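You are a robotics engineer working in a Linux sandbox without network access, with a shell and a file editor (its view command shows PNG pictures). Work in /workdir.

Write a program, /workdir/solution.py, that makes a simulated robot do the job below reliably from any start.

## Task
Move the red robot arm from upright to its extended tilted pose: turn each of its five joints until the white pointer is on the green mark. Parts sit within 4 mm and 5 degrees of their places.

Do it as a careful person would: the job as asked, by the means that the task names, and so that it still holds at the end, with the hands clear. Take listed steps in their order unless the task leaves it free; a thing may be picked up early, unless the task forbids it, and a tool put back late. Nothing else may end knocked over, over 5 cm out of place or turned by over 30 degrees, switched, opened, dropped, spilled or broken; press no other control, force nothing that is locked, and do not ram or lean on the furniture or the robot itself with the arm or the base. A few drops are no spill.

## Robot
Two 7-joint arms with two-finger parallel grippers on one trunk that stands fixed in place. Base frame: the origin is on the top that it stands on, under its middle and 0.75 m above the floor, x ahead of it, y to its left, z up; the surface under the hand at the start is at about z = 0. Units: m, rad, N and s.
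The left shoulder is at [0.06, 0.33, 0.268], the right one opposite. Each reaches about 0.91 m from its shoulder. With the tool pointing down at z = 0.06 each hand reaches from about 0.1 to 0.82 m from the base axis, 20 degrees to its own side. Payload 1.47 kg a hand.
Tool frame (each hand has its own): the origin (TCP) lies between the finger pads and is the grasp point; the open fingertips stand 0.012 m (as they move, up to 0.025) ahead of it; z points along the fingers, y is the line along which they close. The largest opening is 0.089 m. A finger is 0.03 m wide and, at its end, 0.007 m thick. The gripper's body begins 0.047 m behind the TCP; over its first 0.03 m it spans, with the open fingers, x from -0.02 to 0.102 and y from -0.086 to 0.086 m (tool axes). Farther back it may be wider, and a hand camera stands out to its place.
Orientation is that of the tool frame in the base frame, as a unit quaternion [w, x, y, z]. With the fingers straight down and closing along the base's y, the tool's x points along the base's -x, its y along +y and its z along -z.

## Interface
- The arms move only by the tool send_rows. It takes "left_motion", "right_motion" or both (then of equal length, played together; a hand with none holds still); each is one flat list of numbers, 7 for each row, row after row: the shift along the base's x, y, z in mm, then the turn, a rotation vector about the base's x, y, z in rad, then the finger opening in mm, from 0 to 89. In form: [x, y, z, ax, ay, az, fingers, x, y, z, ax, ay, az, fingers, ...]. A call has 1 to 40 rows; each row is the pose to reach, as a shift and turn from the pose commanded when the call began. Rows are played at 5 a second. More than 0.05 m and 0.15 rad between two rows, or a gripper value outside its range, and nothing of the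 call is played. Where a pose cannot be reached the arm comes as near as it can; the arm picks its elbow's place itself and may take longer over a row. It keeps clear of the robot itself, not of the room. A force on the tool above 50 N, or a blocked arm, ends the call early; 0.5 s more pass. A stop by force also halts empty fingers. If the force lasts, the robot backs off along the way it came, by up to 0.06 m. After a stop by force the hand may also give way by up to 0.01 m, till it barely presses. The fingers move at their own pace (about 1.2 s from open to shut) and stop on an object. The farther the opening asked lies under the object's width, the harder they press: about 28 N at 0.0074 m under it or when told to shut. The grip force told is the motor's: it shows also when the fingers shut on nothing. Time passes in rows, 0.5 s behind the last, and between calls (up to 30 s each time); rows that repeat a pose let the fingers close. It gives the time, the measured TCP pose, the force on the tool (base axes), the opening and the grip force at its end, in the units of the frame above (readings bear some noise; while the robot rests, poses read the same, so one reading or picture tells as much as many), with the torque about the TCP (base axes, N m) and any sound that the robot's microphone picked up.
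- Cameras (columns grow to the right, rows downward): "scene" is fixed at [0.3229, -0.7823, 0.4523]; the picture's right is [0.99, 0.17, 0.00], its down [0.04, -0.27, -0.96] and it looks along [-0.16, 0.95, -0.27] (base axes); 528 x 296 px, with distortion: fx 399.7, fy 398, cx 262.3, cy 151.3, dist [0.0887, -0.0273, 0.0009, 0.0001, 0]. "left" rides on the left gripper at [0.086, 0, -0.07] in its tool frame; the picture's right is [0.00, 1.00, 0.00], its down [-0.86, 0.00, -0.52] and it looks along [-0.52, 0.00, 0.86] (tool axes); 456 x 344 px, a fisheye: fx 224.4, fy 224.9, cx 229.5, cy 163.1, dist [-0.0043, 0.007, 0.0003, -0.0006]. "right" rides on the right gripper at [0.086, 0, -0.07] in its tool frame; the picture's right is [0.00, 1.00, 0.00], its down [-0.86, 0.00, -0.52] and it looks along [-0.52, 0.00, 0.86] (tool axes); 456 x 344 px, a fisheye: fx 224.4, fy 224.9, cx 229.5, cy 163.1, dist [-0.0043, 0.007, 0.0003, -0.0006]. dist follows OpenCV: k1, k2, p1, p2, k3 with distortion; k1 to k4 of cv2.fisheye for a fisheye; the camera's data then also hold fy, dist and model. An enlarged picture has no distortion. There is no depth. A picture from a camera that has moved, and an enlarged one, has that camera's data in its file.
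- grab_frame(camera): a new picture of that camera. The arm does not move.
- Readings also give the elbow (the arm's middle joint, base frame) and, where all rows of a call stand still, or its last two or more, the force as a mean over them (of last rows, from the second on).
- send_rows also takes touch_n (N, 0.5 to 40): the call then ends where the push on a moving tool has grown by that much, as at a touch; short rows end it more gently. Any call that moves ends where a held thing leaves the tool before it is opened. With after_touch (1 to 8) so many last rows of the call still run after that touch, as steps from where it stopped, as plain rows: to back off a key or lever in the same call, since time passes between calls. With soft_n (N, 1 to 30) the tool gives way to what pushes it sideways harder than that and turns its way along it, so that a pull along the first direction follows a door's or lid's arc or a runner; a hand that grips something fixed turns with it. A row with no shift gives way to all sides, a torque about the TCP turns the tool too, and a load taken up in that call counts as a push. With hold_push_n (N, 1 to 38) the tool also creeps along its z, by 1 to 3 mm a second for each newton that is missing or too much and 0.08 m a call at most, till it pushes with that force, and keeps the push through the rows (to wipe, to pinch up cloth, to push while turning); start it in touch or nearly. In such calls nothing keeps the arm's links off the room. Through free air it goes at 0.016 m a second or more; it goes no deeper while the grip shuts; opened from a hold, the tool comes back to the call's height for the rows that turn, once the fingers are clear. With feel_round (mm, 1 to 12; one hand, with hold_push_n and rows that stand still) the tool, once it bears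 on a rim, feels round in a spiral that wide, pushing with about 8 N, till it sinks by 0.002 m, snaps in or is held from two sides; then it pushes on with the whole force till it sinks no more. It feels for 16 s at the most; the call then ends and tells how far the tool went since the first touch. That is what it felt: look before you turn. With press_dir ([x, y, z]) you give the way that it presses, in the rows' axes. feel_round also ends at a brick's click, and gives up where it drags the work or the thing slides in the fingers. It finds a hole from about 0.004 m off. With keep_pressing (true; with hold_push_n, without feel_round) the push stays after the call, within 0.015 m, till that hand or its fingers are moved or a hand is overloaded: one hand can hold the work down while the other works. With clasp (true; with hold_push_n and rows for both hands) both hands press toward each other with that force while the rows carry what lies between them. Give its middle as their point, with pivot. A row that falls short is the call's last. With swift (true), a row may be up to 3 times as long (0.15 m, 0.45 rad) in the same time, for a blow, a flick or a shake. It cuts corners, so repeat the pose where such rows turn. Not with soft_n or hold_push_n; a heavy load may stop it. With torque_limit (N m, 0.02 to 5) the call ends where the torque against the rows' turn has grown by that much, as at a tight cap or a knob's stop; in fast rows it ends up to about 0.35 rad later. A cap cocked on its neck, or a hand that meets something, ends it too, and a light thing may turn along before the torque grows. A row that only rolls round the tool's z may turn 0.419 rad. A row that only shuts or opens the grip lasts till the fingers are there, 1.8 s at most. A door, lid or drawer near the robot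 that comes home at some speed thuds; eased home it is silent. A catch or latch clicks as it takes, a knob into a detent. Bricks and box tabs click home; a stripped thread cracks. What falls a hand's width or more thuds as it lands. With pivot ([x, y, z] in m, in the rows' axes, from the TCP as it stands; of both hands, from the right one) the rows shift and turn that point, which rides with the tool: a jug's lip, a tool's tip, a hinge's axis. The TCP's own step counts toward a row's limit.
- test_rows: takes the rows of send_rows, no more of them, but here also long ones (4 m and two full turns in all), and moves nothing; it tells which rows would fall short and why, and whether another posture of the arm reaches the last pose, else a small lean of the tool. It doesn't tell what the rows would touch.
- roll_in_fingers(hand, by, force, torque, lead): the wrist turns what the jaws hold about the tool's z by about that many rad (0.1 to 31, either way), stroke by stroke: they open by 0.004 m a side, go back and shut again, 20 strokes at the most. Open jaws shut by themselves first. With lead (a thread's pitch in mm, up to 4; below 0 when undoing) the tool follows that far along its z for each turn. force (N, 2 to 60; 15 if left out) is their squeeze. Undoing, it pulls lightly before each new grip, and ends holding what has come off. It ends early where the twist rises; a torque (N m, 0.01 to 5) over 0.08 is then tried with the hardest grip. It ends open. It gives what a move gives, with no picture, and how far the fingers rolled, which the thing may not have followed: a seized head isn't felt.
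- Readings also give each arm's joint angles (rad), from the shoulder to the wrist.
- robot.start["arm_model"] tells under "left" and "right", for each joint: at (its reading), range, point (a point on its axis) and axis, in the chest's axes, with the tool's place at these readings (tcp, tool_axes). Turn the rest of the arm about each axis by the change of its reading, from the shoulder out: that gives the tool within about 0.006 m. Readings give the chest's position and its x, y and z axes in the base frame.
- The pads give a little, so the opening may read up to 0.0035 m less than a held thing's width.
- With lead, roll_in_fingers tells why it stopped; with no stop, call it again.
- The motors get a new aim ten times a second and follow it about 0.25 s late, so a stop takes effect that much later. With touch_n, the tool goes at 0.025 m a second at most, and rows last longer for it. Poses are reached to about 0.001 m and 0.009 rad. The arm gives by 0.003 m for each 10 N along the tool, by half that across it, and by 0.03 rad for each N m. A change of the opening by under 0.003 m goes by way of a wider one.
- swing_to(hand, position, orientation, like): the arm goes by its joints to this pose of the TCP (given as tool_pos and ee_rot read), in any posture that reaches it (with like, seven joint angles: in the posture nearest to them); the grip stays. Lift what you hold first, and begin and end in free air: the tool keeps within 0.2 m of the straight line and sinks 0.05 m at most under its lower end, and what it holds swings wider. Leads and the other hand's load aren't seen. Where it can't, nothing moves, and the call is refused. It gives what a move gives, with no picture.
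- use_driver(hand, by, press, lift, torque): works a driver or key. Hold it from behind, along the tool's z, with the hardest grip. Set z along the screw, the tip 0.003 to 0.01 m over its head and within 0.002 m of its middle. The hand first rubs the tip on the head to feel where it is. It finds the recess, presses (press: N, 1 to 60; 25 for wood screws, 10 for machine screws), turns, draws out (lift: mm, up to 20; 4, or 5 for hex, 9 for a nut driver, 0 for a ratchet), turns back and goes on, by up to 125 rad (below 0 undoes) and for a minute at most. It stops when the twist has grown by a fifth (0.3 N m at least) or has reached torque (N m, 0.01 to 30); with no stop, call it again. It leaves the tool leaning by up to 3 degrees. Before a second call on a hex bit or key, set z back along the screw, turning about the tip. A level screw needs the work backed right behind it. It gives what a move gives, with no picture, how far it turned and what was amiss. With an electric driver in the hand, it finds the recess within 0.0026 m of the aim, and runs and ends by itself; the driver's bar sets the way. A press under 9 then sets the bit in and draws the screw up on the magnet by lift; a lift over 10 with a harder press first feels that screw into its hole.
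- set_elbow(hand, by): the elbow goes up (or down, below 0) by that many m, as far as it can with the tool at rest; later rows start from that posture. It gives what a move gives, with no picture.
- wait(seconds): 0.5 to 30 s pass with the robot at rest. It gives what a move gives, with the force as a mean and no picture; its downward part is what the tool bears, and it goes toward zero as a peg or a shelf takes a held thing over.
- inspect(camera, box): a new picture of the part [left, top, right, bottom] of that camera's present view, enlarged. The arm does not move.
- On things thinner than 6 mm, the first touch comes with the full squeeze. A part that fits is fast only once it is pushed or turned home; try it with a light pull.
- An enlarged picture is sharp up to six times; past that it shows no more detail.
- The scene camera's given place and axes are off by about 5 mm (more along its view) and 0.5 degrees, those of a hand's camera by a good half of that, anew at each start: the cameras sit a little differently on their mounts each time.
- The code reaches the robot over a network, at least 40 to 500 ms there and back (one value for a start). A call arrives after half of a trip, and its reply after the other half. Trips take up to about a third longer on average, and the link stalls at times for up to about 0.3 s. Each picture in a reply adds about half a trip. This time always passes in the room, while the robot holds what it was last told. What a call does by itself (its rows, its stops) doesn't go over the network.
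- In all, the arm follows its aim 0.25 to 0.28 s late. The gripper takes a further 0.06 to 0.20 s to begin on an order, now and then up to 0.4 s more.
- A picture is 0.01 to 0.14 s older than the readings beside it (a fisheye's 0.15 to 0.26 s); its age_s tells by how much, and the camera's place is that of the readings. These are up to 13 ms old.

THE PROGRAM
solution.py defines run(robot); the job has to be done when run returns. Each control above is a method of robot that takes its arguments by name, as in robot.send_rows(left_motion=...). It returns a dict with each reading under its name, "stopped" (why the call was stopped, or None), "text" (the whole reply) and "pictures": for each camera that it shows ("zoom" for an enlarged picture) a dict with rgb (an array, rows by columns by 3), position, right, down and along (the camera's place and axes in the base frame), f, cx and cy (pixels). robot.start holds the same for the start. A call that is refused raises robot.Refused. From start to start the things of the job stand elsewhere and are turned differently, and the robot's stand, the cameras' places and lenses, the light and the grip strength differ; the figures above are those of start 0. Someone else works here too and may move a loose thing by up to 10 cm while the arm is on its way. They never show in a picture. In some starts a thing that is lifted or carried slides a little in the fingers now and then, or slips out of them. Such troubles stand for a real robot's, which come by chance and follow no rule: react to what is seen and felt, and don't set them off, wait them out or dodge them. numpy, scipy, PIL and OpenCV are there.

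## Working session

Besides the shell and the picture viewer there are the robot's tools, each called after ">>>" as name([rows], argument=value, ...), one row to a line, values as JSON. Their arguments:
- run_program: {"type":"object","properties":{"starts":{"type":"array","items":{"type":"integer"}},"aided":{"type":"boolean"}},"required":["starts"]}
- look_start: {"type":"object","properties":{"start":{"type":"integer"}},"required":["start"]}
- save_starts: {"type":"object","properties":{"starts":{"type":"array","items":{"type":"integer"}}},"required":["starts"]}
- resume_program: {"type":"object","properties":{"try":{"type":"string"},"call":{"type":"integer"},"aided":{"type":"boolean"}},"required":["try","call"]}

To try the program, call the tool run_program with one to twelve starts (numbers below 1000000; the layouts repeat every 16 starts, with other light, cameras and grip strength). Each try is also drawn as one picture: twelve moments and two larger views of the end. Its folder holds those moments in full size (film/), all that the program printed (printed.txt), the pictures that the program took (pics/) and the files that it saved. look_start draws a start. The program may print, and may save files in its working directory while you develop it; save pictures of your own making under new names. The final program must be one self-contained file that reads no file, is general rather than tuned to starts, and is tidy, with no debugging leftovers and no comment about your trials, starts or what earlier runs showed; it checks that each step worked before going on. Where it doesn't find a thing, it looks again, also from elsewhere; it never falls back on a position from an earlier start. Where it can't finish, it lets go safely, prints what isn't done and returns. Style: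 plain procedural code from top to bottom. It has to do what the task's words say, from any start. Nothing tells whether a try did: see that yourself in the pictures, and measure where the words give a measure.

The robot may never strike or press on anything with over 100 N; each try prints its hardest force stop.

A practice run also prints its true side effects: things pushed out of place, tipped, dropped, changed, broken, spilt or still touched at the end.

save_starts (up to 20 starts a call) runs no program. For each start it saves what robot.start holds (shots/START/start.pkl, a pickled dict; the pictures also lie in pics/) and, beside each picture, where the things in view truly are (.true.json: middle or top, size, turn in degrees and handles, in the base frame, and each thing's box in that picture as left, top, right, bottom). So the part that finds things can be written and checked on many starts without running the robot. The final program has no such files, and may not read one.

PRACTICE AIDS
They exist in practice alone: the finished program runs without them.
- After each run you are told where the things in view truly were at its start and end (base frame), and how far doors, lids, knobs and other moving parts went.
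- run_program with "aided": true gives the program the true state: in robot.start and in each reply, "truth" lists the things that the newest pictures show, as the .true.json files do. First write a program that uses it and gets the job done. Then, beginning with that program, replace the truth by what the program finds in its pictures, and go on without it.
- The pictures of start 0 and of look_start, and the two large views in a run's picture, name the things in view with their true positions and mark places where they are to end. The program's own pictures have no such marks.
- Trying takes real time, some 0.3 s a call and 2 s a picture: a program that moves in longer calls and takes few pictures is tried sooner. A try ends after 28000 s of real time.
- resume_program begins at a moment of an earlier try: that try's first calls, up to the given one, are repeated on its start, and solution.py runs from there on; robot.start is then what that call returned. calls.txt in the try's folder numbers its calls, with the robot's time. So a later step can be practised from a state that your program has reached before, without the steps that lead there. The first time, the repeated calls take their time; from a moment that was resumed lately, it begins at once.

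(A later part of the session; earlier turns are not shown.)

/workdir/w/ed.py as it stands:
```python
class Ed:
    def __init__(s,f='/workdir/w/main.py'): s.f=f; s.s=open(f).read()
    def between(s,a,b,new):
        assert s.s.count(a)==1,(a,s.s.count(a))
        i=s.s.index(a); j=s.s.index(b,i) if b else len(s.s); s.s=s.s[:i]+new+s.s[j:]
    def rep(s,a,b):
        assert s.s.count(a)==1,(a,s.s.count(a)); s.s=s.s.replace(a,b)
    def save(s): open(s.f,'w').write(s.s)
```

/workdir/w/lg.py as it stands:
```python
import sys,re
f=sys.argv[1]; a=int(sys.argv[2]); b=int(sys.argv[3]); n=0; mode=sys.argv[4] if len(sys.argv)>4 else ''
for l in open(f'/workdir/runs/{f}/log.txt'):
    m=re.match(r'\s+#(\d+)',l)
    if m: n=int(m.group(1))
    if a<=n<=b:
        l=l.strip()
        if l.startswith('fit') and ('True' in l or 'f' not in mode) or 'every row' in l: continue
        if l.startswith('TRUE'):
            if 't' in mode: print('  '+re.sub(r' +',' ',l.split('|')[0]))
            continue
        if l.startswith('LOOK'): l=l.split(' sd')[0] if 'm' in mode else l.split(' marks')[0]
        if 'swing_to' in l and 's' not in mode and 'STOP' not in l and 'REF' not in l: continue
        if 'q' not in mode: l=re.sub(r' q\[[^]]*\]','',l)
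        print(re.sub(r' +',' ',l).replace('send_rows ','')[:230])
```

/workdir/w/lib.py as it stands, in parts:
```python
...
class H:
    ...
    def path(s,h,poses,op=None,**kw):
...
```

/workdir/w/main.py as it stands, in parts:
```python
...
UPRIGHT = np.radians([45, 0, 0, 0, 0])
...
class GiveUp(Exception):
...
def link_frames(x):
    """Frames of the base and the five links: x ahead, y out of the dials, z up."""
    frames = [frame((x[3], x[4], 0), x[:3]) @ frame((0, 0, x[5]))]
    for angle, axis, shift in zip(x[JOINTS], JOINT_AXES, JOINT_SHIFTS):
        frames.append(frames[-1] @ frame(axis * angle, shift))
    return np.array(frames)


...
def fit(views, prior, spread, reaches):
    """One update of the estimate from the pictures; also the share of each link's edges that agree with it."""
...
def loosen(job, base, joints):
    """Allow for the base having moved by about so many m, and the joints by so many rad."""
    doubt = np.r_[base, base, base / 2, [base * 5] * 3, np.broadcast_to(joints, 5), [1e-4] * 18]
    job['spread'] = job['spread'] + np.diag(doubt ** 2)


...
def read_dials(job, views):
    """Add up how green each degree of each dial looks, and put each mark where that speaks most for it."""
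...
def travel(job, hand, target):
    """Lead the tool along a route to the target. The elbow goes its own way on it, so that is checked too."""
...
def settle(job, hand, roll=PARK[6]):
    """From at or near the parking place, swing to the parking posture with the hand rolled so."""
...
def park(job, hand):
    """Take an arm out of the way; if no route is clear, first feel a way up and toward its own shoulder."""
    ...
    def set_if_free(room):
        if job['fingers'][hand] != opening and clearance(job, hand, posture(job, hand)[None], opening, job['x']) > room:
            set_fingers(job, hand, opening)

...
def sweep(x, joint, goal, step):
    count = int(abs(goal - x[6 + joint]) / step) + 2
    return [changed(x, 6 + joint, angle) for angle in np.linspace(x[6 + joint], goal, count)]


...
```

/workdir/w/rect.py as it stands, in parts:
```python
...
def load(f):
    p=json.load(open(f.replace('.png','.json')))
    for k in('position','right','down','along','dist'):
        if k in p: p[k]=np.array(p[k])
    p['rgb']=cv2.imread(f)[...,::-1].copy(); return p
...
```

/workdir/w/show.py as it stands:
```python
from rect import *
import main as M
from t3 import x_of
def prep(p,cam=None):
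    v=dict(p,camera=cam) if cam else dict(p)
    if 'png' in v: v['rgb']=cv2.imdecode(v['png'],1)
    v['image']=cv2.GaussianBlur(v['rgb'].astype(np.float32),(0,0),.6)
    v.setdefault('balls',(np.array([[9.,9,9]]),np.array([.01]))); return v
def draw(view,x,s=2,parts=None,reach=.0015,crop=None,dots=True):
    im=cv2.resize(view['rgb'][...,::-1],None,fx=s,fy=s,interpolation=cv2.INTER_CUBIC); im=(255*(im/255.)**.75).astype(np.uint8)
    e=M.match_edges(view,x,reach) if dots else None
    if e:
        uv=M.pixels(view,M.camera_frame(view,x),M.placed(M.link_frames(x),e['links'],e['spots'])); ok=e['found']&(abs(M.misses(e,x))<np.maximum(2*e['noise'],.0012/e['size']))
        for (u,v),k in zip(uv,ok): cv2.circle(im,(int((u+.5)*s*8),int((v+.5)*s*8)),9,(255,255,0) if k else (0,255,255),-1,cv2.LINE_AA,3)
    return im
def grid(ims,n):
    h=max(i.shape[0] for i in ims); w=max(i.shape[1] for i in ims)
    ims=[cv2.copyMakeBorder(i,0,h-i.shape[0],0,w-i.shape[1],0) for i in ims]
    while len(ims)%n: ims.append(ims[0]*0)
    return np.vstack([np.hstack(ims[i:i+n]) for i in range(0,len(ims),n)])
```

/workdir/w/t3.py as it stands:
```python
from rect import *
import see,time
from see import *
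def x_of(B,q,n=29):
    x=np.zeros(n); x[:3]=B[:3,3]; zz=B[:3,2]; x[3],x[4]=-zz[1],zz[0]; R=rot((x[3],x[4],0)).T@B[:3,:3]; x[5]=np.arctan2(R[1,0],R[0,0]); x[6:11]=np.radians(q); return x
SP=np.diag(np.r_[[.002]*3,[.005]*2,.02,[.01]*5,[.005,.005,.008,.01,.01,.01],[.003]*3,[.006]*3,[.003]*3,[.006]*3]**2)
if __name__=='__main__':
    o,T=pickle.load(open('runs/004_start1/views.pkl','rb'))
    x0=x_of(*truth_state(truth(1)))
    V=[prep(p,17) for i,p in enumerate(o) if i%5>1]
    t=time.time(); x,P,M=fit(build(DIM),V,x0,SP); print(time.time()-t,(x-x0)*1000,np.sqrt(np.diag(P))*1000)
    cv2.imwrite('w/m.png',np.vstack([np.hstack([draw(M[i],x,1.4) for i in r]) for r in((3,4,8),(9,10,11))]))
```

View /tmp/m.png

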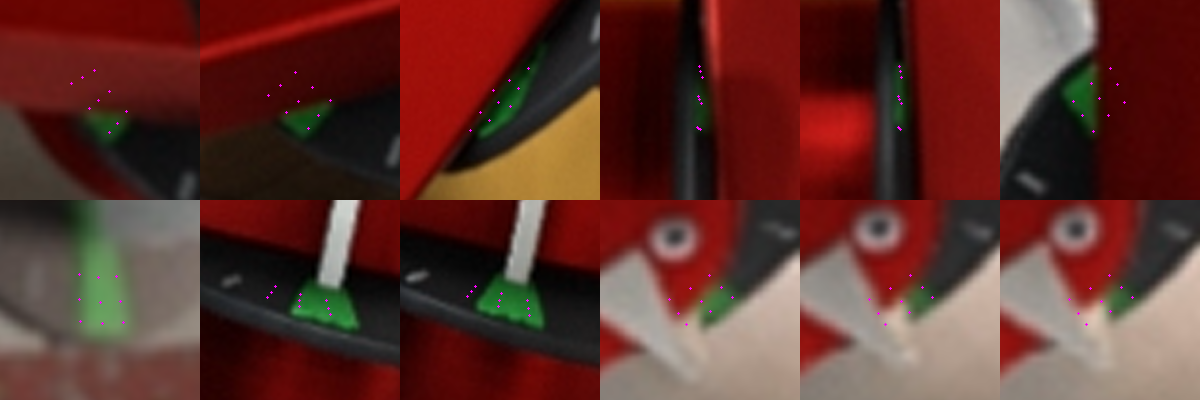

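```bash
cd /workdir && python - <<'E'
import sys; sys.path.insert(0,'/workdir/w')
from show import *
np.set_printoptions(precision=2,suppress=True,linewidth=250)
L=pickle.load(open('runs/019_start36/log.pkl','rb'))
for n in range(len(L)):
    x=L[n]['x']; print(n,L[n]['views'][0]['camera'],x[17:20]*1000,np.degrees(x[20:23]),x[23:26]*1000,np.degrees(x[26:29]))
e=L[19]
cv2.imwrite('/tmp/m.png',grid([draw(prep(v),e['x'],2) for v in e['views'][:2]],2))
E
```

```text
0 scene [ 1.39 -0.13 -1.7 ] [ 0.    0.14 -0.07] [ 0.94 -1.1  -2.17] [ 0.06  0.07 -0.03]
1 right [1.57 1.33 0.27] [-0.13  0.11 -0.04] [ 1.23 -2.78 -2.96] [ 0.04  0.08 -0.15]
2 right [ 1.83  1.57 -0.32] [-0.14  0.12 -0.06] [ 1.12 -2.78 -3.59] [ 0.01  0.04 -0.19]
3 right [ 1.9   1.8  -0.78] [-0.16  0.11 -0.08] [ 1.32 -2.42 -3.98] [-0.02  0.01 -0.15]
4 right [ 1.79  1.86 -0.82] [-0.17  0.11 -0.07] [ 1.51 -2.18 -4.05] [-0.01  0.01 -0.15]
5 right [ 1.79  1.98 -1.09] [-0.18  0.11 -0.08] [ 1.51 -1.76 -4.28] [ 0.    0.   -0.15]
6 right [ 1.79  2.06 -1.23] [-0.18  0.11 -0.08] [ 1.51 -1.45 -4.43] [ 0.01  0.   -0.15]
7 right [ 1.83  2.05 -1.25] [-0.18  0.11 -0.08] [ 1.51 -1.51 -4.5 ] [ 0.   -0.   -0.14]
8 right [ 1.84  2.05 -1.27] [-0.18  0.11 -0.08] [ 1.49 -1.53 -4.51] [-0.   -0.01 -0.14]
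9 left [1.15 0.88 0.48] [-0.3   0.16 -0.14] [ 1.46 -1.47 -4.5 ] [ 0.   -0.   -0.14]
10 left [1.68 0.91 0.52] [-0.31  0.11 -0.13] [ 1.47 -1.31 -4.59] [ 0.01 -0.   -0.14]
11 right [1.82 0.41 0.43] [-0.35  0.11 -0.14] [ 1.75 -1.1  -4.56] [ 0.02 -0.02 -0.14]
12 right [1.86 0.42 0.46] [-0.35  0.1  -0.14] [ 1.73 -0.95 -4.68] [ 0.02 -0.02 -0.14]
13 right [1.93 0.35 0.51] [-0.35  0.1  -0.14] [ 1.71 -1.1  -4.64] [ 0.02 -0.02 -0.14]
14 right [1.93 0.32 0.53] [-0.35  0.1  -0.14] [ 1.61 -1.07 -4.65] [ 0.01 -0.03 -0.12]
15 right [1.85 0.36 0.55] [-0.35  0.11 -0.14] [ 1.45 -1.12 -4.59] [ 0.02 -0.03 -0.11]
16 right [1.83 0.38 0.53] [-0.35  0.11 -0.14] [ 1.45 -1.21 -4.64] [ 0.04 -0.03 -0.1 ]
17 right [1.8  0.37 0.51] [-0.35  0.12 -0.14] [ 1.47 -1.2  -4.66] [ 0.04 -0.04 -0.1 ]
18 right [1.76 0.36 0.47] [-0.35  0.12 -0.14] [ 1.51 -1.21 -4.73] [ 0.03 -0.04 -0.1 ]
19 left [ 1.16 -0.28  0.56] [-0.37  0.1  -0.16] [ 1.39 -1.18 -4.7 ] [ 0.02 -0.01 -0.11]
20 left [ 1.13 -0.49  1.18] [-0.35  0.1  -0.16] [ 1.37 -1.2  -4.64] [ 0.02 -0.01 -0.11]
21 left [ 0.76 -0.68  1.21] [-0.34  0.13 -0.09] [ 1.43 -1.15 -4.72] [ 0.02 -0.01 -0.11]
22 left [ 0.76 -0.68  1.19] [-0.34  0.12 -0.1 ] [ 1.42 -1.15 -4.72] [ 0.02 -0.01 -0.11]
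23 left [ 0.78 -0.71  1.19] [-0.35  0.12 -0.1 ] [ 1.42 -1.15 -4.72] [ 0.02 -0.01 -0.11]
24 left [ 0.77 -0.71  1.17] [-0.35  0.12 -0.1 ] [ 1.42 -1.15 -4.72] [ 0.02 -0.01 -0.11]
25 left [ 0.78 -0.73  1.17] [-0.35  0.11 -0.1 ] [ 1.42 -1.15 -4.72] [ 0.02 -0.01 -0.11]
26 left [ 0.78 -0.74  1.16] [-0.35  0.11 -0.1 ] [ 1.42 -1.15 -4.72] [ 0.02 -0.01 -0.11]
27 left [ 0.91 -0.96  1.28] [-0.31  0.08 -0.13] [ 1.43 -1.12 -4.69] [ 0.02 -0.01 -0.11]
```

View /tmp/m.png

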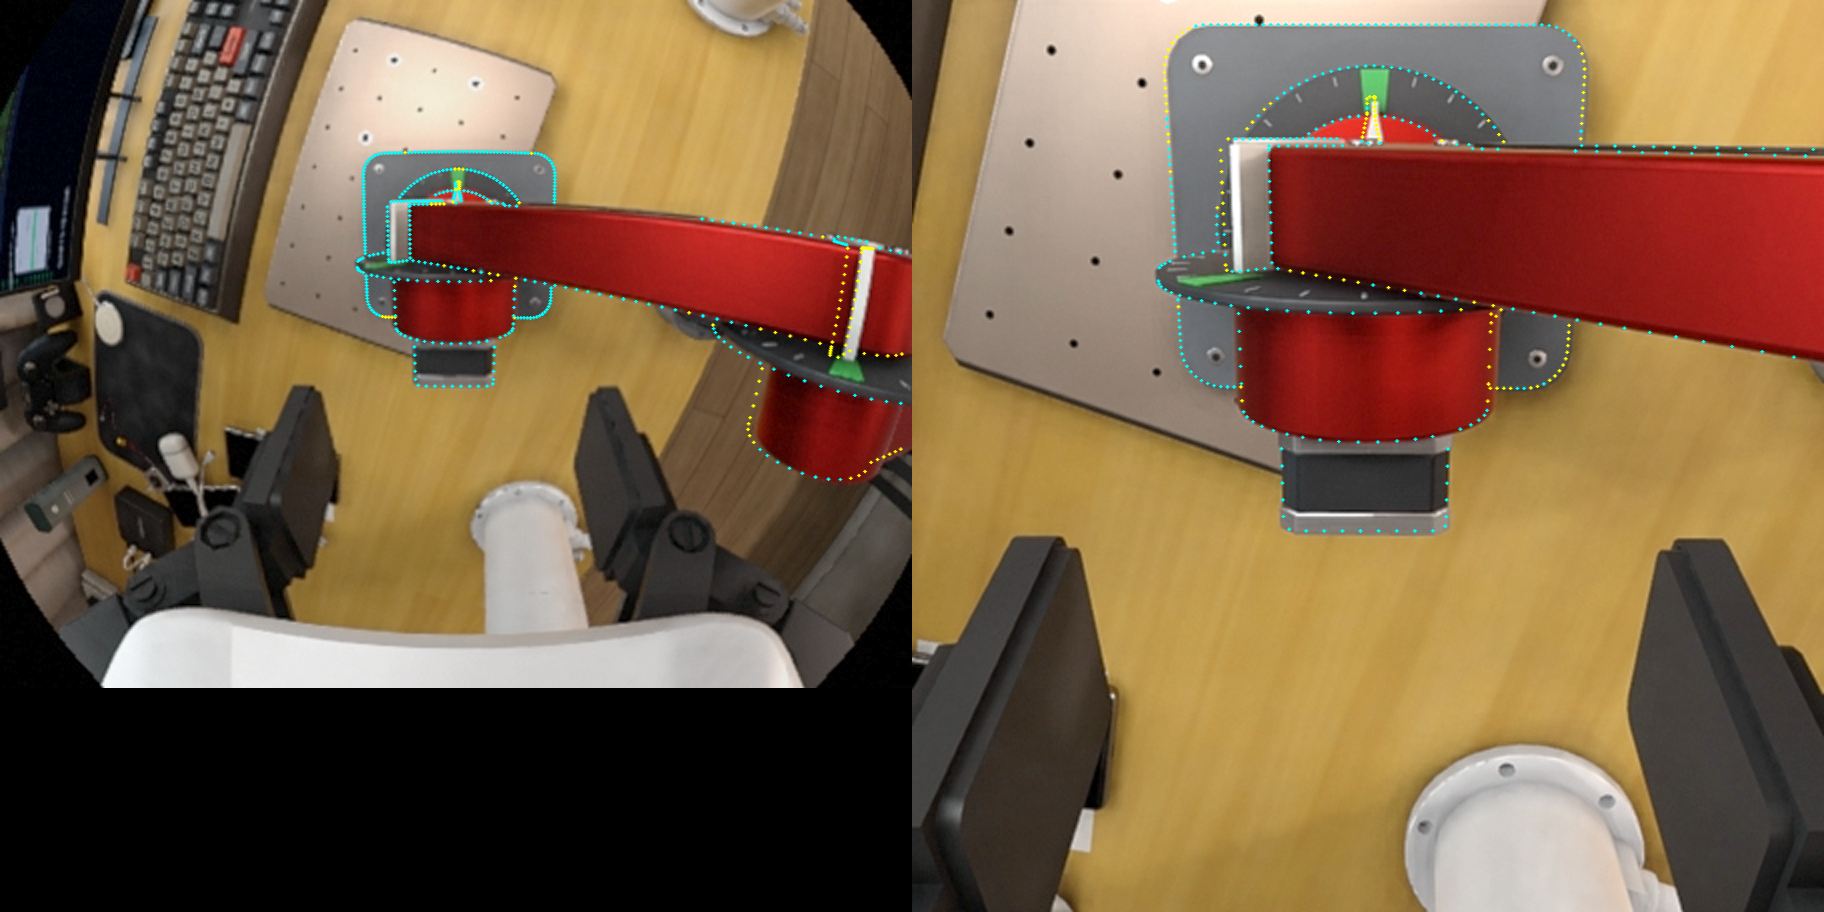

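```bash
cd /workdir && cat > w/t25.py <<'E'
"replay of all looks with other camera slack"
from show import *
import glob,sys,os
os.environ['OMP_NUM_THREADS']='1'
np.set_printoptions(precision=1,suppress=True,linewidth=250)
cp,cr=float(sys.argv[1]),float(sys.argv[2]); OUT={}
for f in [g for a in sys.argv[3:] for g in sorted(glob.glob('runs/'+a+'/log.pkl'))]:
    L=pickle.load(open(f,'rb')); x=S=last=None; res=[]
    for n,e in enumerate(L):
        if not e['ok']:
            if x is not None: break
            continue
        V=[prep(v) for v in e['views']]
        if e['reaches'][0]>.01:
            if len(res): break
            r=M.fit(V,e['prior'],e['spread'],e['reaches'])
            if x is None or r['agree'].sum()>best: x,S,last,best=r['x'],r['spread'],e['x'],r['agree'].sum()
            continue
        d=e['prior']-last if res else np.zeros(29); job=dict(spread=S)
        if abs(d[6:11]).max()>1e-6: M.loosen(job,.003,np.radians(1+3*(abs(d[6:11])>1e-6)))
        elif abs(d[:3]).max()>1e-6: M.loosen(job,.008,.01)
        M.loosen(job,.0007,.003); job['spread']+=np.diag(np.r_[np.zeros(11),[0]*6,([cp]*3+[cr]*3)*2]**2)
        r=M.fit(V,x+d,job['spread'],e['reaches']); x,S,last=r['x'],r['spread'],e['x']; res.append((n,x,e['true'],r['agree'].sum()/r['total'].sum()))
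    OUT[f]=res
pickle.dump(OUT,open(f'/tmp/replay_{sys.argv[1]}.pkl','wb'))
E
cat > w/t26.py <<'E'
from show import *
import sys
np.set_printoptions(precision=2,suppress=True,linewidth=250)
for a in sys.argv[1:]:
    O=pickle.load(open(f'/tmp/replay_{a}.pkl','rb')); Q=[];P=[];A=[]
    for f,res in O.items():
        for n,x,t,ag in res[2:]:
            if t is not None: Q.append(np.degrees(x[6:11]-t[6:11])); P.append(1000*np.linalg.norm(M.link_frames(x)[3:,:3,3]-M.link_frames(t)[3:,:3,3],axis=1)); A.append(ag)
    Q=abs(np.array(Q)); P=np.array(P); print(a,len(Q),'q med',np.median(Q,0),'q95',np.percentile(Q,95,axis=0),'pos med',np.median(P,0),'p95',np.percentile(P,95,axis=0),'agree %.3f'%np.mean(A))
E
export OMP_NUM_THREADS=1; time (python w/t25.py 0 0 '013*' '014_start3[2-5]' '014_start46' '019*' & python w/t25.py .0006 .001 '013*' '014_start3[2-5]' '014_start46' '019*'; wait); python w/t26.py 0 .0006
```

```text
0 214 q med [0.1  0.08 0.14 0.16 0.32] q95 [0.36 0.2  0.59 0.49 0.94] pos med [1.19 1.16 1.24] p95 [2.04 2.32 2.31] agree 0.857
.0006 214 q med [0.08 0.06 0.18 0.15 0.3 ] q95 [0.33 0.18 0.58 0.44 0.8 ] pos med [1.05 1.08 1.1 ] p95 [1.85 2.1  2.08] agree 0.860
real	3m52.382s
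user	7m29.967s
sys	0m1.258s
```

```bash
cd /workdir && cat > w/t27.py <<'E'
from show import *
import sys,os
np.set_printoptions(precision=2,suppress=True,linewidth=250)
TR=np.array([0,-35,50,-55,90])
def evidence(a):
    if os.path.exists(f'/tmp/ev_{a}.pkl'): return pickle.load(open(f'/tmp/ev_{a}.pkl','rb'))
    O=pickle.load(open(f'/tmp/replay_{a}.pkl','rb')); E={}
    for f,res in O.items():
        L=pickle.load(open(f,'rb')); E[f]=[]
        for n,x,t,ag in res:
            per=[]
            for v in L[n]['views']:
                job=dict(dials=[np.zeros((2,len(s))) for s in M.SCALES],marks=M.UPRIGHT.copy(),glimpsed=np.zeros(5,bool),read=np.zeros(5,bool),x=x)
                M.read_dials(job,[prep(v)]); per.append(job['dials'])
            E[f].append((x,t,per))
    pickle.dump(E,open(f'/tmp/ev_{a}.pkl','wb')); return E
if __name__=='__main__':
  for a in sys.argv[1:]:
    E=evidence(a)
    for cap,mem in ((99,8),(99,999),(2,8),(1,8),(1,4),(1,999),(.6,4)):
        M.MEMORY=mem; R=[[] for _ in range(5)]; Fi=[]; nread=0
        for f,looks in E.items():
            job=dict(dials=[np.zeros((2,len(s))) for s in M.SCALES],marks=M.UPRIGHT.copy(),glimpsed=np.zeros(5,bool),read=np.zeros(5,bool))
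            for x,t,per in looks:
                for j in range(5):
                    job['dials'][j]/=np.maximum(1,job['dials'][j][1]/mem)
                    for d in per: job['dials'][j]+=d[j]/np.maximum(1,d[j][1]/cap)
                M.MEMORY=1e9; job['x']=x; M.read_dials(job,[])
                for j in range(5):
                    if job['read'][j]: R[j].append(np.degrees(job['marks'][j])-TR[j])
            Fi.append(np.degrees(job['marks'])-TR)
        print(a,cap,mem,'n',[len(r) for r in R],'mean',np.array([np.mean(r) for r in R]),'rms',np.array([np.sqrt(np.mean(np.square(r))) for r in R]),'max',np.array([abs(np.array(r)).max() for r in R]),'final',abs(np.array(Fi)).max(0))
E
export OMP_NUM_THREADS=1; python w/t27.py 0 > /tmp/a.txt & python w/t27.py .0006; wait; cat /tmp/a.txt
```

```text
.0006 99 8 n [238, 238, 216, 90, 228] mean [-0.04  0.21 -0.03  0.23  0.68] rms [0.25 0.32 0.42 0.56 0.84] max [1.  0.5 1.  1.5 1.5] final [45. 35. 50. 55. 90.]
.0006 99 999 n [238, 238, 216, 90, 228] mean [-0.01  0.21 -0.03  0.17  0.69] rms [0.2  0.32 0.41 0.61 0.83] max [1.  0.5 1.  1.5 1.5] final [45. 35. 50. 55. 90.]
.0006 2 8 n [238, 238, 216, 90, 228] mean [-0.04  0.2  -0.03  0.32  0.68] rms [0.3  0.34 0.42 0.62 0.84] max [1.  0.5 1.  1.5 1.5] final [45. 35. 50. 55. 90.]
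.0006 1 8 n [238, 238, 216, 84, 228] mean [-0.04  0.2  -0.04  0.36  0.71] rms [0.32 0.42 0.41 0.7  0.86] max [1.  0.5 1.  1.5 1.5] final [45. 35. 50. 55. 90.]
.0006 1 4 n [238, 238, 216, 85, 228] mean [-0.05  0.2  -0.04  0.4   0.7 ] rms [0.34 0.42 0.42 0.69 0.87] max [1.  0.5 1.  1.5 1.5] final [45. 35. 50. 55. 90.]
.0006 1 999 n [238, 238, 216, 84, 228] mean [-0.05  0.2  -0.03  0.3   0.72] rms [0.29 0.42 0.41 0.76 0.86] max [1.  0.5 1.  1.5 1.5] final [45. 35. 50. 55. 90.]
.0006 0.6 4 n [238, 238, 216, 83, 228] mean [-0.05  0.22 -0.06  0.43  0.74] rms [0.33 0.46 0.43 0.77 0.91] max [1.  1.  1.  1.5 2. ] final [45. 35. 50. 55. 90.]
0 99 8 n [238, 238, 216, 90, 228] mean [-0.03  0.21 -0.    0.51  0.71] rms [0.28 0.33 0.42 1.07 0.88] max [1.  0.5 1.  3.5 2. ] final [45. 35. 50. 55. 90.]
0 99 999 n [238, 238, 216, 90, 228] mean [0.   0.22 0.   0.44 0.72] rms [0.2  0.33 0.42 1.06 0.88] max [1.  0.5 1.  3.5 2. ] final [45. 35. 50. 55. 90.]
0 2 8 n [238, 238, 216, 90, 228] mean [-0.01  0.21 -0.02  0.6   0.71] rms [0.3  0.34 0.42 1.05 0.88] max [1.  0.5 1.  3.5 2. ] final [45. 35. 50. 55. 90.]
0 1 8 n [238, 238, 216, 83, 228] mean [-0.03  0.16 -0.03  0.59  0.73] rms [0.31 0.39 0.41 1.1  0.9 ] max [1.  0.5 1.  2.5 2. ] final [45. 35. 50. 55. 90.]
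0 1 4 n [238, 238, 216, 83, 228] mean [-0.02  0.16 -0.04  0.63  0.71] rms [0.32 0.4  0.42 1.05 0.9 ] max [1.  0.5 1.  3.5 2. ] final [45. 35. 50. 55. 90.]
0 1 999 n [238, 238, 216, 82, 228] mean [-0.05  0.16 -0.02  0.57  0.73] rms [0.3  0.4  0.4  1.13 0.89] max [1.  0.5 1.  2.5 2. ] final [45. 35. 50. 55. 90.]
0 0.6 4 n [238, 238, 216, 80, 228] mean [-0.02  0.19 -0.06  0.67  0.71] rms [0.33 0.44 0.43 1.08 0.9 ] max [1.  1.  1.  2.5 2. ] final [45. 35. 50. 55. 90.]
```

```bash
cd /workdir && export OMP_NUM_THREADS=1; sed -i 's/for cap,mem in (.*):$/for cap,mem in ((99,8),):/' w/t27.py; (python w/t25.py .0012 .002 '013*' '014_start3[2-5]' '014_start46' '019*'; python w/t27.py .0012) & (python w/t25.py .0003 .0005 '013*' '014_start3[2-5]' '014_start46' '019*'; python w/t27.py .0003); wait; python w/t26.py 0 .0003 .0006 .0012
```

```text
.0012 99 8 n [238, 238, 216, 91, 228] mean [-0.03  0.23 -0.03  0.17  0.7 ] rms [0.26 0.34 0.41 0.48 0.86] max [1.  0.5 1.  1.  1.5] final [45. 35. 50. 55. 90.]
.0003 99 8 n [238, 238, 216, 90, 228] mean [-0.02  0.21 -0.01  0.3   0.7 ] rms [0.26 0.33 0.42 0.64 0.85] max [1.  0.5 1.  1.5 1.5] final [45. 35. 50. 55. 90.]
0 214 q med [0.1  0.08 0.14 0.16 0.32] q95 [0.36 0.2  0.59 0.49 0.94] pos med [1.19 1.16 1.24] p95 [2.04 2.32 2.31] agree 0.857
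.0003 214 q med [0.09 0.07 0.15 0.15 0.31] q95 [0.35 0.19 0.56 0.46 0.94] pos med [1.08 1.1  1.15] p95 [1.91 2.27 2.23] agree 0.859
.0006 214 q med [0.08 0.06 0.18 0.15 0.3 ] q95 [0.33 0.18 0.58 0.44 0.8 ] pos med [1.05 1.08 1.1 ] p95 [1.85 2.1  2.08] agree 0.860
.0012 214 q med [0.09 0.06 0.19 0.15 0.3 ] q95 [0.32 0.21 0.6  0.44 0.77] pos med [1.1  1.05 1.09] p95 [1.92 2.05 2.01] agree 0.860
```

```bash
cd /workdir && python w/lg.py 019_start44 0 110 mt | grep -vE '^fit' | cut -c1-190 | sed -n 14,75p
```

```text
#25 t52 left [0.1708, 0.0525, 0.3495] F[-0.9, -1.0, -0.1] open 0.0889 rows 21
LOOK True b [164.4 -12.2 15.6] tilt [ 0.4 -3.9] yaw 250.4 q [45.3 -0.4 -0.2 -0.4 -0.3] marks [ 0. -34.5 50. -54.5 91. ] [2 2 2 1 2]
  TRUE b [163.4 -12.8 14.7] tilt [ 0.1 -3.9] yaw -109.7 q [45.2 -0.5 -0.3 -0.2 -0. ] 
TURN 0 error -45.3
#31 t59 left [0.1708, 0.0523, 0.3494] F[0.9, -0.4, 0.9] open 0.0435 rows 1
#32 t63 left [0.1874, 0.0185, 0.3827] F[-0.6, 0.9, 0.5] open 0.0435 rows 19
#33 t68 left [0.1902, -0.0629, 0.3405] F[0.2, 0.5, -0.1] open 0.0435 rows 19
LOOK True b [164.4 -12.2 15.8] tilt [ 0.4 -3.9] yaw 250.5 q [45.3 -0.4 -0.3 -0.4 -0.3] marks [ 0. -34.5 50. -53.5 91. ] [2 2 2 1 2]
  TRUE b [163.4 -12.8 14.7] tilt [ 0.1 -3.9] yaw -109.7 q [45.2 -0.5 -0.3 -0.2 -0. ] 
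#40 t72 left [0.1908, -0.0626, 0.3333] F[-0.1, 0.6, -0.4] open 0.0435 rows 1
#41 t75 left [0.1963, -0.061, 0.2807] F[0.1, 1.1, -0.3] open 0.0435 rows 3
#42 t76 left [0.1959, -0.0611, 0.2812] F[-1.1, -1.1, 0.4] open 0.0182 rows 1
#43 t80 left [0.1472, -0.0818, 0.2774] F[-1.2, -1.5, 0.5] open 0.0182 rows 12
#44 t81 left [0.1475, -0.0817, 0.2774] F[0.2, -0.3, 0.3] open 0.0434 rows 1
#45 t84 left [0.1431, -0.0821, 0.3385] F[0.2, -0.5, 0.5] open 0.0434 rows 3
LOOK True b [164.4 -12.7 16.4] tilt [ 0.3 -4. ] yaw 250.5 q [ 0.3 -0.5 -0.9 -0.4 -0.5] marks [ 0. -34.5 50. -53. 91. ] [2 2 2 1 2]
  TRUE b [163.4 -12.8 14.9] tilt [ 0.1 -3.9] yaw -109.7 q [ 0.4 -0.6 -0.8 -0.4 0. ] 
TURNED 0 True [ -0.3 -34. 50.9 -52.6 91.5]
#51 t91 left [0.143, -0.0822, 0.3382] F[-0.2, 0.4, -0.5] open 0.0003 rows 1
care 0.8
care 0.6
care 0.6
care 0.3
care 0
#52 t102 left [0.0742, -0.0233, 0.5352] F[0.4, 0.5, -0.5] open 0.0003 rows 22
#53 t106 left [0.2531, 0.3833, 0.4693] F[-0.4, 0.1, -0.4] open 0.0003 rows 21
#54 set_elbow {'hand': 'left', 'by': 0.023470319189990763} [ 1.1 -1.2 -0.5 1.9 -0.3 2.1 -0.4]
#56 set_elbow {'hand': 'left', 'by': -0.013494346692858539} [ 1.1 -1.2 -0.5 1.9 -0.3 2.1 2.2]
LOOK None b [163.5 -11.9 16.4] tilt [ 0. -4.1] yaw 250.7 q [ 0.5 -0.8 -0.9 -0.4 -0.5] marks [ 0. -34.5 50. -53. 91. ] [2 2 2 1 2]
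  TRUE b [163.4 -12.8 14.9] tilt [ 0.1 -3.9] yaw -109.7 q [ 0.4 -0.6 -0.8 -0.4 0. ] 
PUSH left [43.4 33.8 21. ] [-1. -0.3 0. ] 0.028 total [0. 0.] 0.0 room -13
#62 set_elbow {'hand': 'left', 'by': -0.008303767924622174} [ 1.1 -1.1 -0.5 1.9 -0.3 2.1 0.5]
#63 t128 left [0.2898, 0.0796, 0.4048] F[-0.6, -0.9, -0.3] open 0.0003 rows 22
#64 t132 left [0.1895, -0.0953, 0.1702] F[0.5, 0.4, -0.3] open 0.0003 rows 21
LOOK True b [164.1 -11.8 15.8] tilt [ 0.3 -4.1] yaw 250.4 q [ 0.5 -0.5 -0.8 -0.6 -0.7] marks [ 0. -34.5 50. -53. 91. ] [2 2 2 1 2]
  TRUE b [163.4 -12.8 14.9] tilt [ 0.1 -3.9] yaw -109.7 q [ 0.4 -0.6 -0.8 -0.4 0. ] 
#70 t140 left [0.1899, -0.0958, 0.0659] F[-0.6, 0.2, 0.2] open 0.0003 rows 6
#71 t143 left [0.1957, -0.0623, 0.0736] F[3.1, -14.1, 2.7] open 0.0003 rows 2
#72 t145 left [0.1902, -0.0955, 0.1693] F[-0.1, 0.0, -0.7] open 0.0003 rows 7
LOOK True b [158.8 6.1 15.7] tilt [ 0.3 -3.5] yaw 255.7 q [ 0.5 -0.5 -0.9 -0.7 -0.7] marks [ 0. -34.5 50. -53. 91. ] [2 2 2 1 2]
  TRUE b [158.2 4.9 14.5] tilt [ 0.1 -3.4] yaw -104.3 q [ 0.4 -0.6 -0.9 -0.5 0. ] 
PUSH left [43.4 33.8 21. ] [-1. -0.3 0. ] 0.028 total [-5.3 17.9] 5.3 room 5
#78 t154 left [0.1741, -0.0842, 0.169] F[0.4, -0.8, -1.0] open 0.0003 rows 8
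LOOK True b [159. 6.1 15.3] tilt [ 0.3 -3.5] yaw 255.7 q [ 0.4 -0.4 -1. -0.7 -0.7] marks [ 0. -34.5 50. -53. 91. ] [2 2 2 1 2]
  TRUE b [158.2 4.9 14.5] tilt [ 0.1 -3.4] yaw -104.3 q [ 0.4 -0.6 -0.9 -0.5 0. ] 
#84 t162 left [0.1731, -0.0865, 0.068] F[0.5, -0.7, 0.4] open 0.0003 rows 5
#85 t164 left [0.1739, -0.0607, 0.0683] F[-0.8, -13.8, -3.0] open 0.0003 rows 2
#86 t166 left [0.1754, -0.0828, 0.1682] F[0.7, 0.6, -0.6] open 0.0003 rows 6
LOOK True b [158.2 17.4 15.5] tilt [ 0.3 -3.3] yaw 257.7 q [ 0.5 -0.3 -1.2 -0.8 -0.7] marks [ 0. -34.5 50. -53. 91. ] [2 2 2 1 2]
  TRUE b [157.8 16.1 14.3] tilt [ 0.1 -3.2] yaw -102.1 q [ 0.4 -0.6 -0.9 -0.5 0. ] 
PUSH left [53.1 14.2 21. ] [-1. -0.3 0. ] 0.018 total [-6.1 29.2] 7.3 room 17
ORDER 4 4 3 1 2 room 17
TURN 4 error 91.7
#92 t175 left [0.1753, -0.0829, 0.1677] F[-0.6, 0.5, -0.7] open 0.07 rows 1
#93 t180 left [0.3417, -0.1708, 0.328] F[0.0, -0.4, -0.3] open 0.07 rows 22
#94 t186 left [0.1049, -0.1506, 0.3286] F[-0.2, 0.8, 0.2] open 0.07 rows 22
LOOK True b [158.6 16.9 15.8] tilt [ 0.3 -3.2] yaw 257.8 q [ 0.6 -0.3 -1.1 -0.7 -0.6] marks [ 0. -34.5 50. -53. 91. ] [2 2 2 1 2]
  TRUE b [157.8 16.1 14.3] tilt [ 0.1 -3.2] yaw -102.1 q [ 0.4 -0.6 -0.9 -0.5 0. ] 
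#101 t190 left [0.105, -0.1529, 0.3233] F[0.0, -0.1, 1.2] open 0.07 rows 1
#102 t193 left [0.1065, -0.1637, 0.2685] F[0.4, -0.9, 0.0] open 0.07 rows 3
#103 t195 left [0.1068, -0.1644, 0.2688] F[0.4, 0.1, 0.5] open 0.0441 rows 1
#104 t198 left [0.112, -0.1662, 0.2676] F[0.3, 5.5, 0.6] open 0.0441 rows 12
```

```bash
cd /workdir && cat > w/t28.py <<'E'
import glob,re,sys,numpy as np
np.set_printoptions(precision=1,suppress=True,linewidth=200)
R={j:[] for j in range(5)}; S={j:[] for j in range(5)}; X=[]
num=lambda s:np.array([float(v) for v in re.findall(r'-?\d+\.?\d*',s)])
for f in [g for a in sys.argv[1:] for g in sorted(glob.glob('runs/'+a+'/log.txt'))]:
    looks=[];op=[]
    for l in open(f):
        if l.startswith('TURN '): j=int(l.split()[1]); looks=[]; op=[]
        if l.startswith('LOOK'): looks.append((num(l.split(' q ')[1].split(']')[0]),num(l.split('marks')[1].split(']')[0])))
        if 'send_rows' in l: op.append(float(l.split('open ')[1].split()[0]))
        if l.startswith('TURNED') and len(looks)==2:
            (q0,m),(q1,_)=looks; e=m[j]-q0[j]; n=max(1,np.ceil(abs(e)/(55 if j==4 else 70))); g=e/n
            if abs(q1[j]-q0[j])>.5: (R if abs(g)>8 else S)[j].append((np.sign(g)*(q0[j]+g-q1[j]),round(min(op)*1000),g)); X.append((j,np.delete(q1-q0,j)))
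for j in range(5):
    for w in sorted({round(r[1]/10) for r in R[j]}): print(j,w,'short',np.sort([r[0] for r in R[j] if round(r[1]/10)==w]))
    print('   small',[tuple(np.round(s,1).tolist()) for s in S[j]]); d=np.array([x for k,x in X if k==j]); print('   others',d.min(0),d.max(0))
E
python w/t28.py '012*' '013*' '014*' '019*'
```

```text
0 2 short [-0.3 -0.3 -0.2 -0.2 -0.  -0.  -0.   0.1  0.1  0.1  0.2  0.2  0.3  0.3  0.3  0.3  0.4  0.5  0.8  0.8  1.   1.1]
   small [(0.0, 18.0, 2.2), (0.1, 18.0, -2.3)]
   others [-0.4 -0.6 -0.4 -0.2] [0.3 0.3 0.8 0.1]
1 4 short [-0.1  0.3  0.4  0.4  0.4  0.4  0.4  0.4  0.5  0.5  0.6  0.6  0.8  0.9  0.9  0.9  0.9  1.   1.   1. ]
   small []
   others [-1.5 -0.5 -0.2 -0.3] [0.2 0.2 0.5 0.4]
2 2 short [-1.6 -1.2 -0.4 -0.4 -0.4 -0.4  0.   0.2  0.2  0.6  0.7  0.9  1.   1.   1.1  1.3  1.7  1.9  2.   2.6  2.6]
   small [(-2.0, 18.0, 2.7), (-0.7, 18.0, 2.0)]
   others [-0.3 -0.4 -0.5 -0.3] [0.5 0.5 0.6 0.2]
3 2 short [-3.7 -3.3 -2.1 -1.9 -1.6 -1.6 -1.5 -1.4 -1.3 -1.2 -1.2 -1.2 -0.8 -0.6 -0.4 -0.4 -0.3 -0.2  0.4]
3 4 short [-2.5 -1.8 -1.7 -1.3 -1.3 -1.1 -0.9 -0.6 -0.3]
   small [(1.2, 19.0, 3.6), (-0.7, 20.0, 1.8), (-0.2, 20.0, 2.8), (-0.8, 20.0, -2.3), (-1.4, 20.0, 3.0), (0.5, 20.0, -1.7), (-1.5, 44.0, 3.1), (0.8, 44.0, -2.0), (-1.1, 20.0, -2.7)]
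   others [-0.5 -0.5 -1.1 -0.2] [0.8 1.2 0.6 0.4]
4 0 short [0.3]
4 2 short [-1.2 -0.9 -0.7 -0.5 -0.4 -0.3 -0.3 -0.3 -0.2 -0.1 -0.1 -0.1  0.   0.   0.   0.2  0.2  0.7]
4 4 short [-1.1 -1.  -0.9 -0.6 -0.5 -0.5 -0.4 -0.4 -0.3 -0.2 -0.2 -0.2 -0.1 -0.   0.   0.   0.1  0.2  0.2  0.3  0.4  0.4  0.9  0.9  1.2]
   small [(0.8, 19.0, -2.1), (0.4, 44.0, -2.1)]
   others [-0.7 -0.3 -0.7 -0.7] [0.4 0.3 0.7 0.9]
```

```bash
cd /workdir/w && python - <<'E'
from ed import Ed
e=Ed()
e.rep('GIVE = np.radians([.4, .6, 2, 1.8, .2])','GIVE = np.radians([.6, 1.1, 2.4, .6, 0])')
e.rep('''        held = [link_frames(state)[option['link']] @ option['grip']
                for state in sweep(x, joint, goal + way * job['give'][joint], np.radians(4))]''',
'''        beyond = goal + way * min(job['give'][joint], abs(goal - start) / 2)
        held = [link_frames(state)[option['link']] @ option['grip'] for state in sweep(x, joint, beyond, np.radians(4))]''')
e.rep('''    doubt = np.r_[base, base, base / 2, [base * 5] * 3, np.broadcast_to(joints, 5), [1e-4] * 18]
''','''    cameras = [.0001] * 6 + ([.0007] * 3 + [.0012] * 3) * 2
    doubt = np.r_[base, base, base / 2, [base * 5] * 3, np.broadcast_to(joints, 5), cameras]
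''')
e.rep('''    """Allow for the base having moved by about so many m, and the joints by so many rad."""''',
'''    """Allow for the base having moved by about so many m and the joints by so many rad, and for slack in the cameras."""''')
e.rep('''    if hand in job['parked']:
        settle(job, hand, option['posture'][6])
    set_if_free(.008)
    if not travel(job, hand, option['posture']):
        return False
    set_if_free(0)
''','''    while True:
        from_parking = hand in job['parked']
        if from_parking:
            settle(job, hand, option['posture'][6])
        set_if_free(.008)
        if travel(job, hand, option['posture']):
            break
        if from_parking:
            return False
        park(job, hand)
    set_if_free(0)
''')
e.save()
E
cd ..; cat w/t13.py; python w/lg.py 014_start44 0 400 stmf | grep -n -B6 -A25 STOP | cut -c1-200 | head -70
```

```text
from show import *
from offl import fake
import time
L=pickle.load(open('runs/011_start6/log.pkl','rb')); job=fake(6); job['found']=True
ok=[e for e in L if e['ok']][-1]; sets={}
for e in L:
    if e['reaches'][0]>.02: sets[id(e['views'][0])]=e
for e in list(sets.values())[1:4]:
    job['x']=ok['x'].copy(); job['spread']=ok['spread'].copy(); t=time.time()
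    r=M.refind(job,[prep(v) for v in e['views']]); print(r,len(e['views']),np.degrees(job['x'][5:11]).round(1),'%.1fs'%(time.time()-t))
99-#135 t206 right [0.1004, -0.1334, 0.2107] F[-0.8, 0.3, -0.1] open 0.0701 rows 1
100-#136 t209 right [0.1545, -0.137, 0.2396] F[0.3, 0.4, 0.6] open 0.0701 rows 3
101-LOOK True b [165.6 14.3 15.9] tilt [ 0.4 -4.2] yaw 248.0 q [ 0.4 -1.1 -1.2 -54.4 91.1] marks [ -0.5 -34.5 50. -55. 90.5] [2 2 2 2 2]
102-  TRUE b [164.6 14.1 15. ] tilt [ 0.4 -4.3] yaw -112.0 q [ 0.3 -1. -1.4 -54.2 90.8] 
103-TURNED 3 True [ -0.9 -33.4 51.2 -0.6 -0.6]
104-TURN 1 error -33.4
105:#142 t218 swing_to right [0.2456, 0.0335, 0.2635] F[-7.8, -7.6, -6.3] open 0.0722 like-miss 2.10 STOP stopped (right hand): the force on the tool passed its limit at 50 N (the readings are from af
106-care 0.8
107-#143 t219 swing_to right [0.2495, -0.0134, 0.2807] F[-0.5, 0.4, 0.0] open 0.07 like-miss 0.01
108-#144 t222 swing_to right [0.2497, -0.3838, 0.4702] F[-0.4, -0.7, -0.2] open 0.07 like-miss 0.11
109-#145 t224 swing_to left [0.1261, 0.0139, 0.3368] F[0.1, -0.3, 0.3] open 0.0699 like-miss 0.03
110-fit 4 views reach 0.008 agree [31 10 11 19 12 25] of [466 406 570 614 130 230] ok False 1.3s
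111-fit 7 views reach 0.025 agree [103 34 125 32 20 73] of [1205 886 1155 1276 409 368] ok False 4.5s
112-fit 7 views reach 0.025 agree [234 115 173 72 57 43] of [1013 958 962 925 500 479] ok False 4.0s
113-fit 7 views reach 0.025 agree [143 36 76 78 83 7] of [739 859 835 723 421 174] ok False 3.6s
114-fit 7 views reach 0.025 agree [319 171 73 78 18 14] of [972 581 608 685 386 393] ok False 3.3s
115-fit 7 views reach 0.025 agree [177 252 602 860 217 24] of [ 885 803 845 1063 418 510] ok False 3.1s
116-fit 7 views reach 0.025 agree [164 78 51 73 13 35] of [1156 1126 684 481 249 381] ok False 4.0s
117-fit 7 views reach 0.025 agree [135 106 52 72 6 12] of [1124 1092 748 458 211 437] ok False 3.8s
118-fit 7 views reach 0.025 agree [124 95 39 27 5 32] of [1130 1102 752 390 229 342] ok False 3.6s
119-fit 7 views reach 0.025 agree [121 106 38 40 7 15] of [1126 1110 797 512 176 359] ok False 3.4s
120-fit 7 views reach 0.025 agree [123 59 24 9 1 20] of [1087 1099 895 498 178 466] ok False 3.6s
121-fit 7 views reach 0.025 agree [122 118 29 16 4 28] of [1106 1092 761 482 165 340] ok False 3.0s
122-LOOK False b [165.6 14.3 15.9] tilt [ 0.4 -4.2] yaw 248.0 q [ 0.4 -1.1 -1.2 -54.4 91.1] marks [ -0.5 -34.5 50. -55. 90.5] [2 2 2 2 2]
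123-  TRUE b [189.9 29. 16.1] tilt [0. 0.1] yaw -98.2 q [-19.1 25. 7.1 -16.7 90.8] 
124-#154 t261 swing_to left [0.2503, 0.3843, 0.4695] F[0.4, 0.5, 0.1] open 0.0699 like-miss 0.11
125-fit 3 views reach 0.025 agree [185 34 43 14 11 19] of [701 531 471 562 182 248] ok False 1.8s
126-fit 3 views reach 0.025 agree [204 144 31 21 29 17] of [663 385 363 464 190 203] ok False 1.9s
127-fit 3 views reach 0.025 agree [136 126 51 44 7 11] of [677 408 359 477 205 194] ok False 2.1s
128-fit 3 views reach 0.025 agree [317 116 27 28 21 14] of [698 398 374 490 200 197] ok False 2.0s
129-fit 3 views reach 0.025 agree [150 19 59 93 16 16] of [726 543 392 436 73 169] ok False 1.8s
130-fit 3 views reach 0.025 agree [107 36 58 22 0 24] of [673 466 394 388 111 275] ok False 1.6s
```

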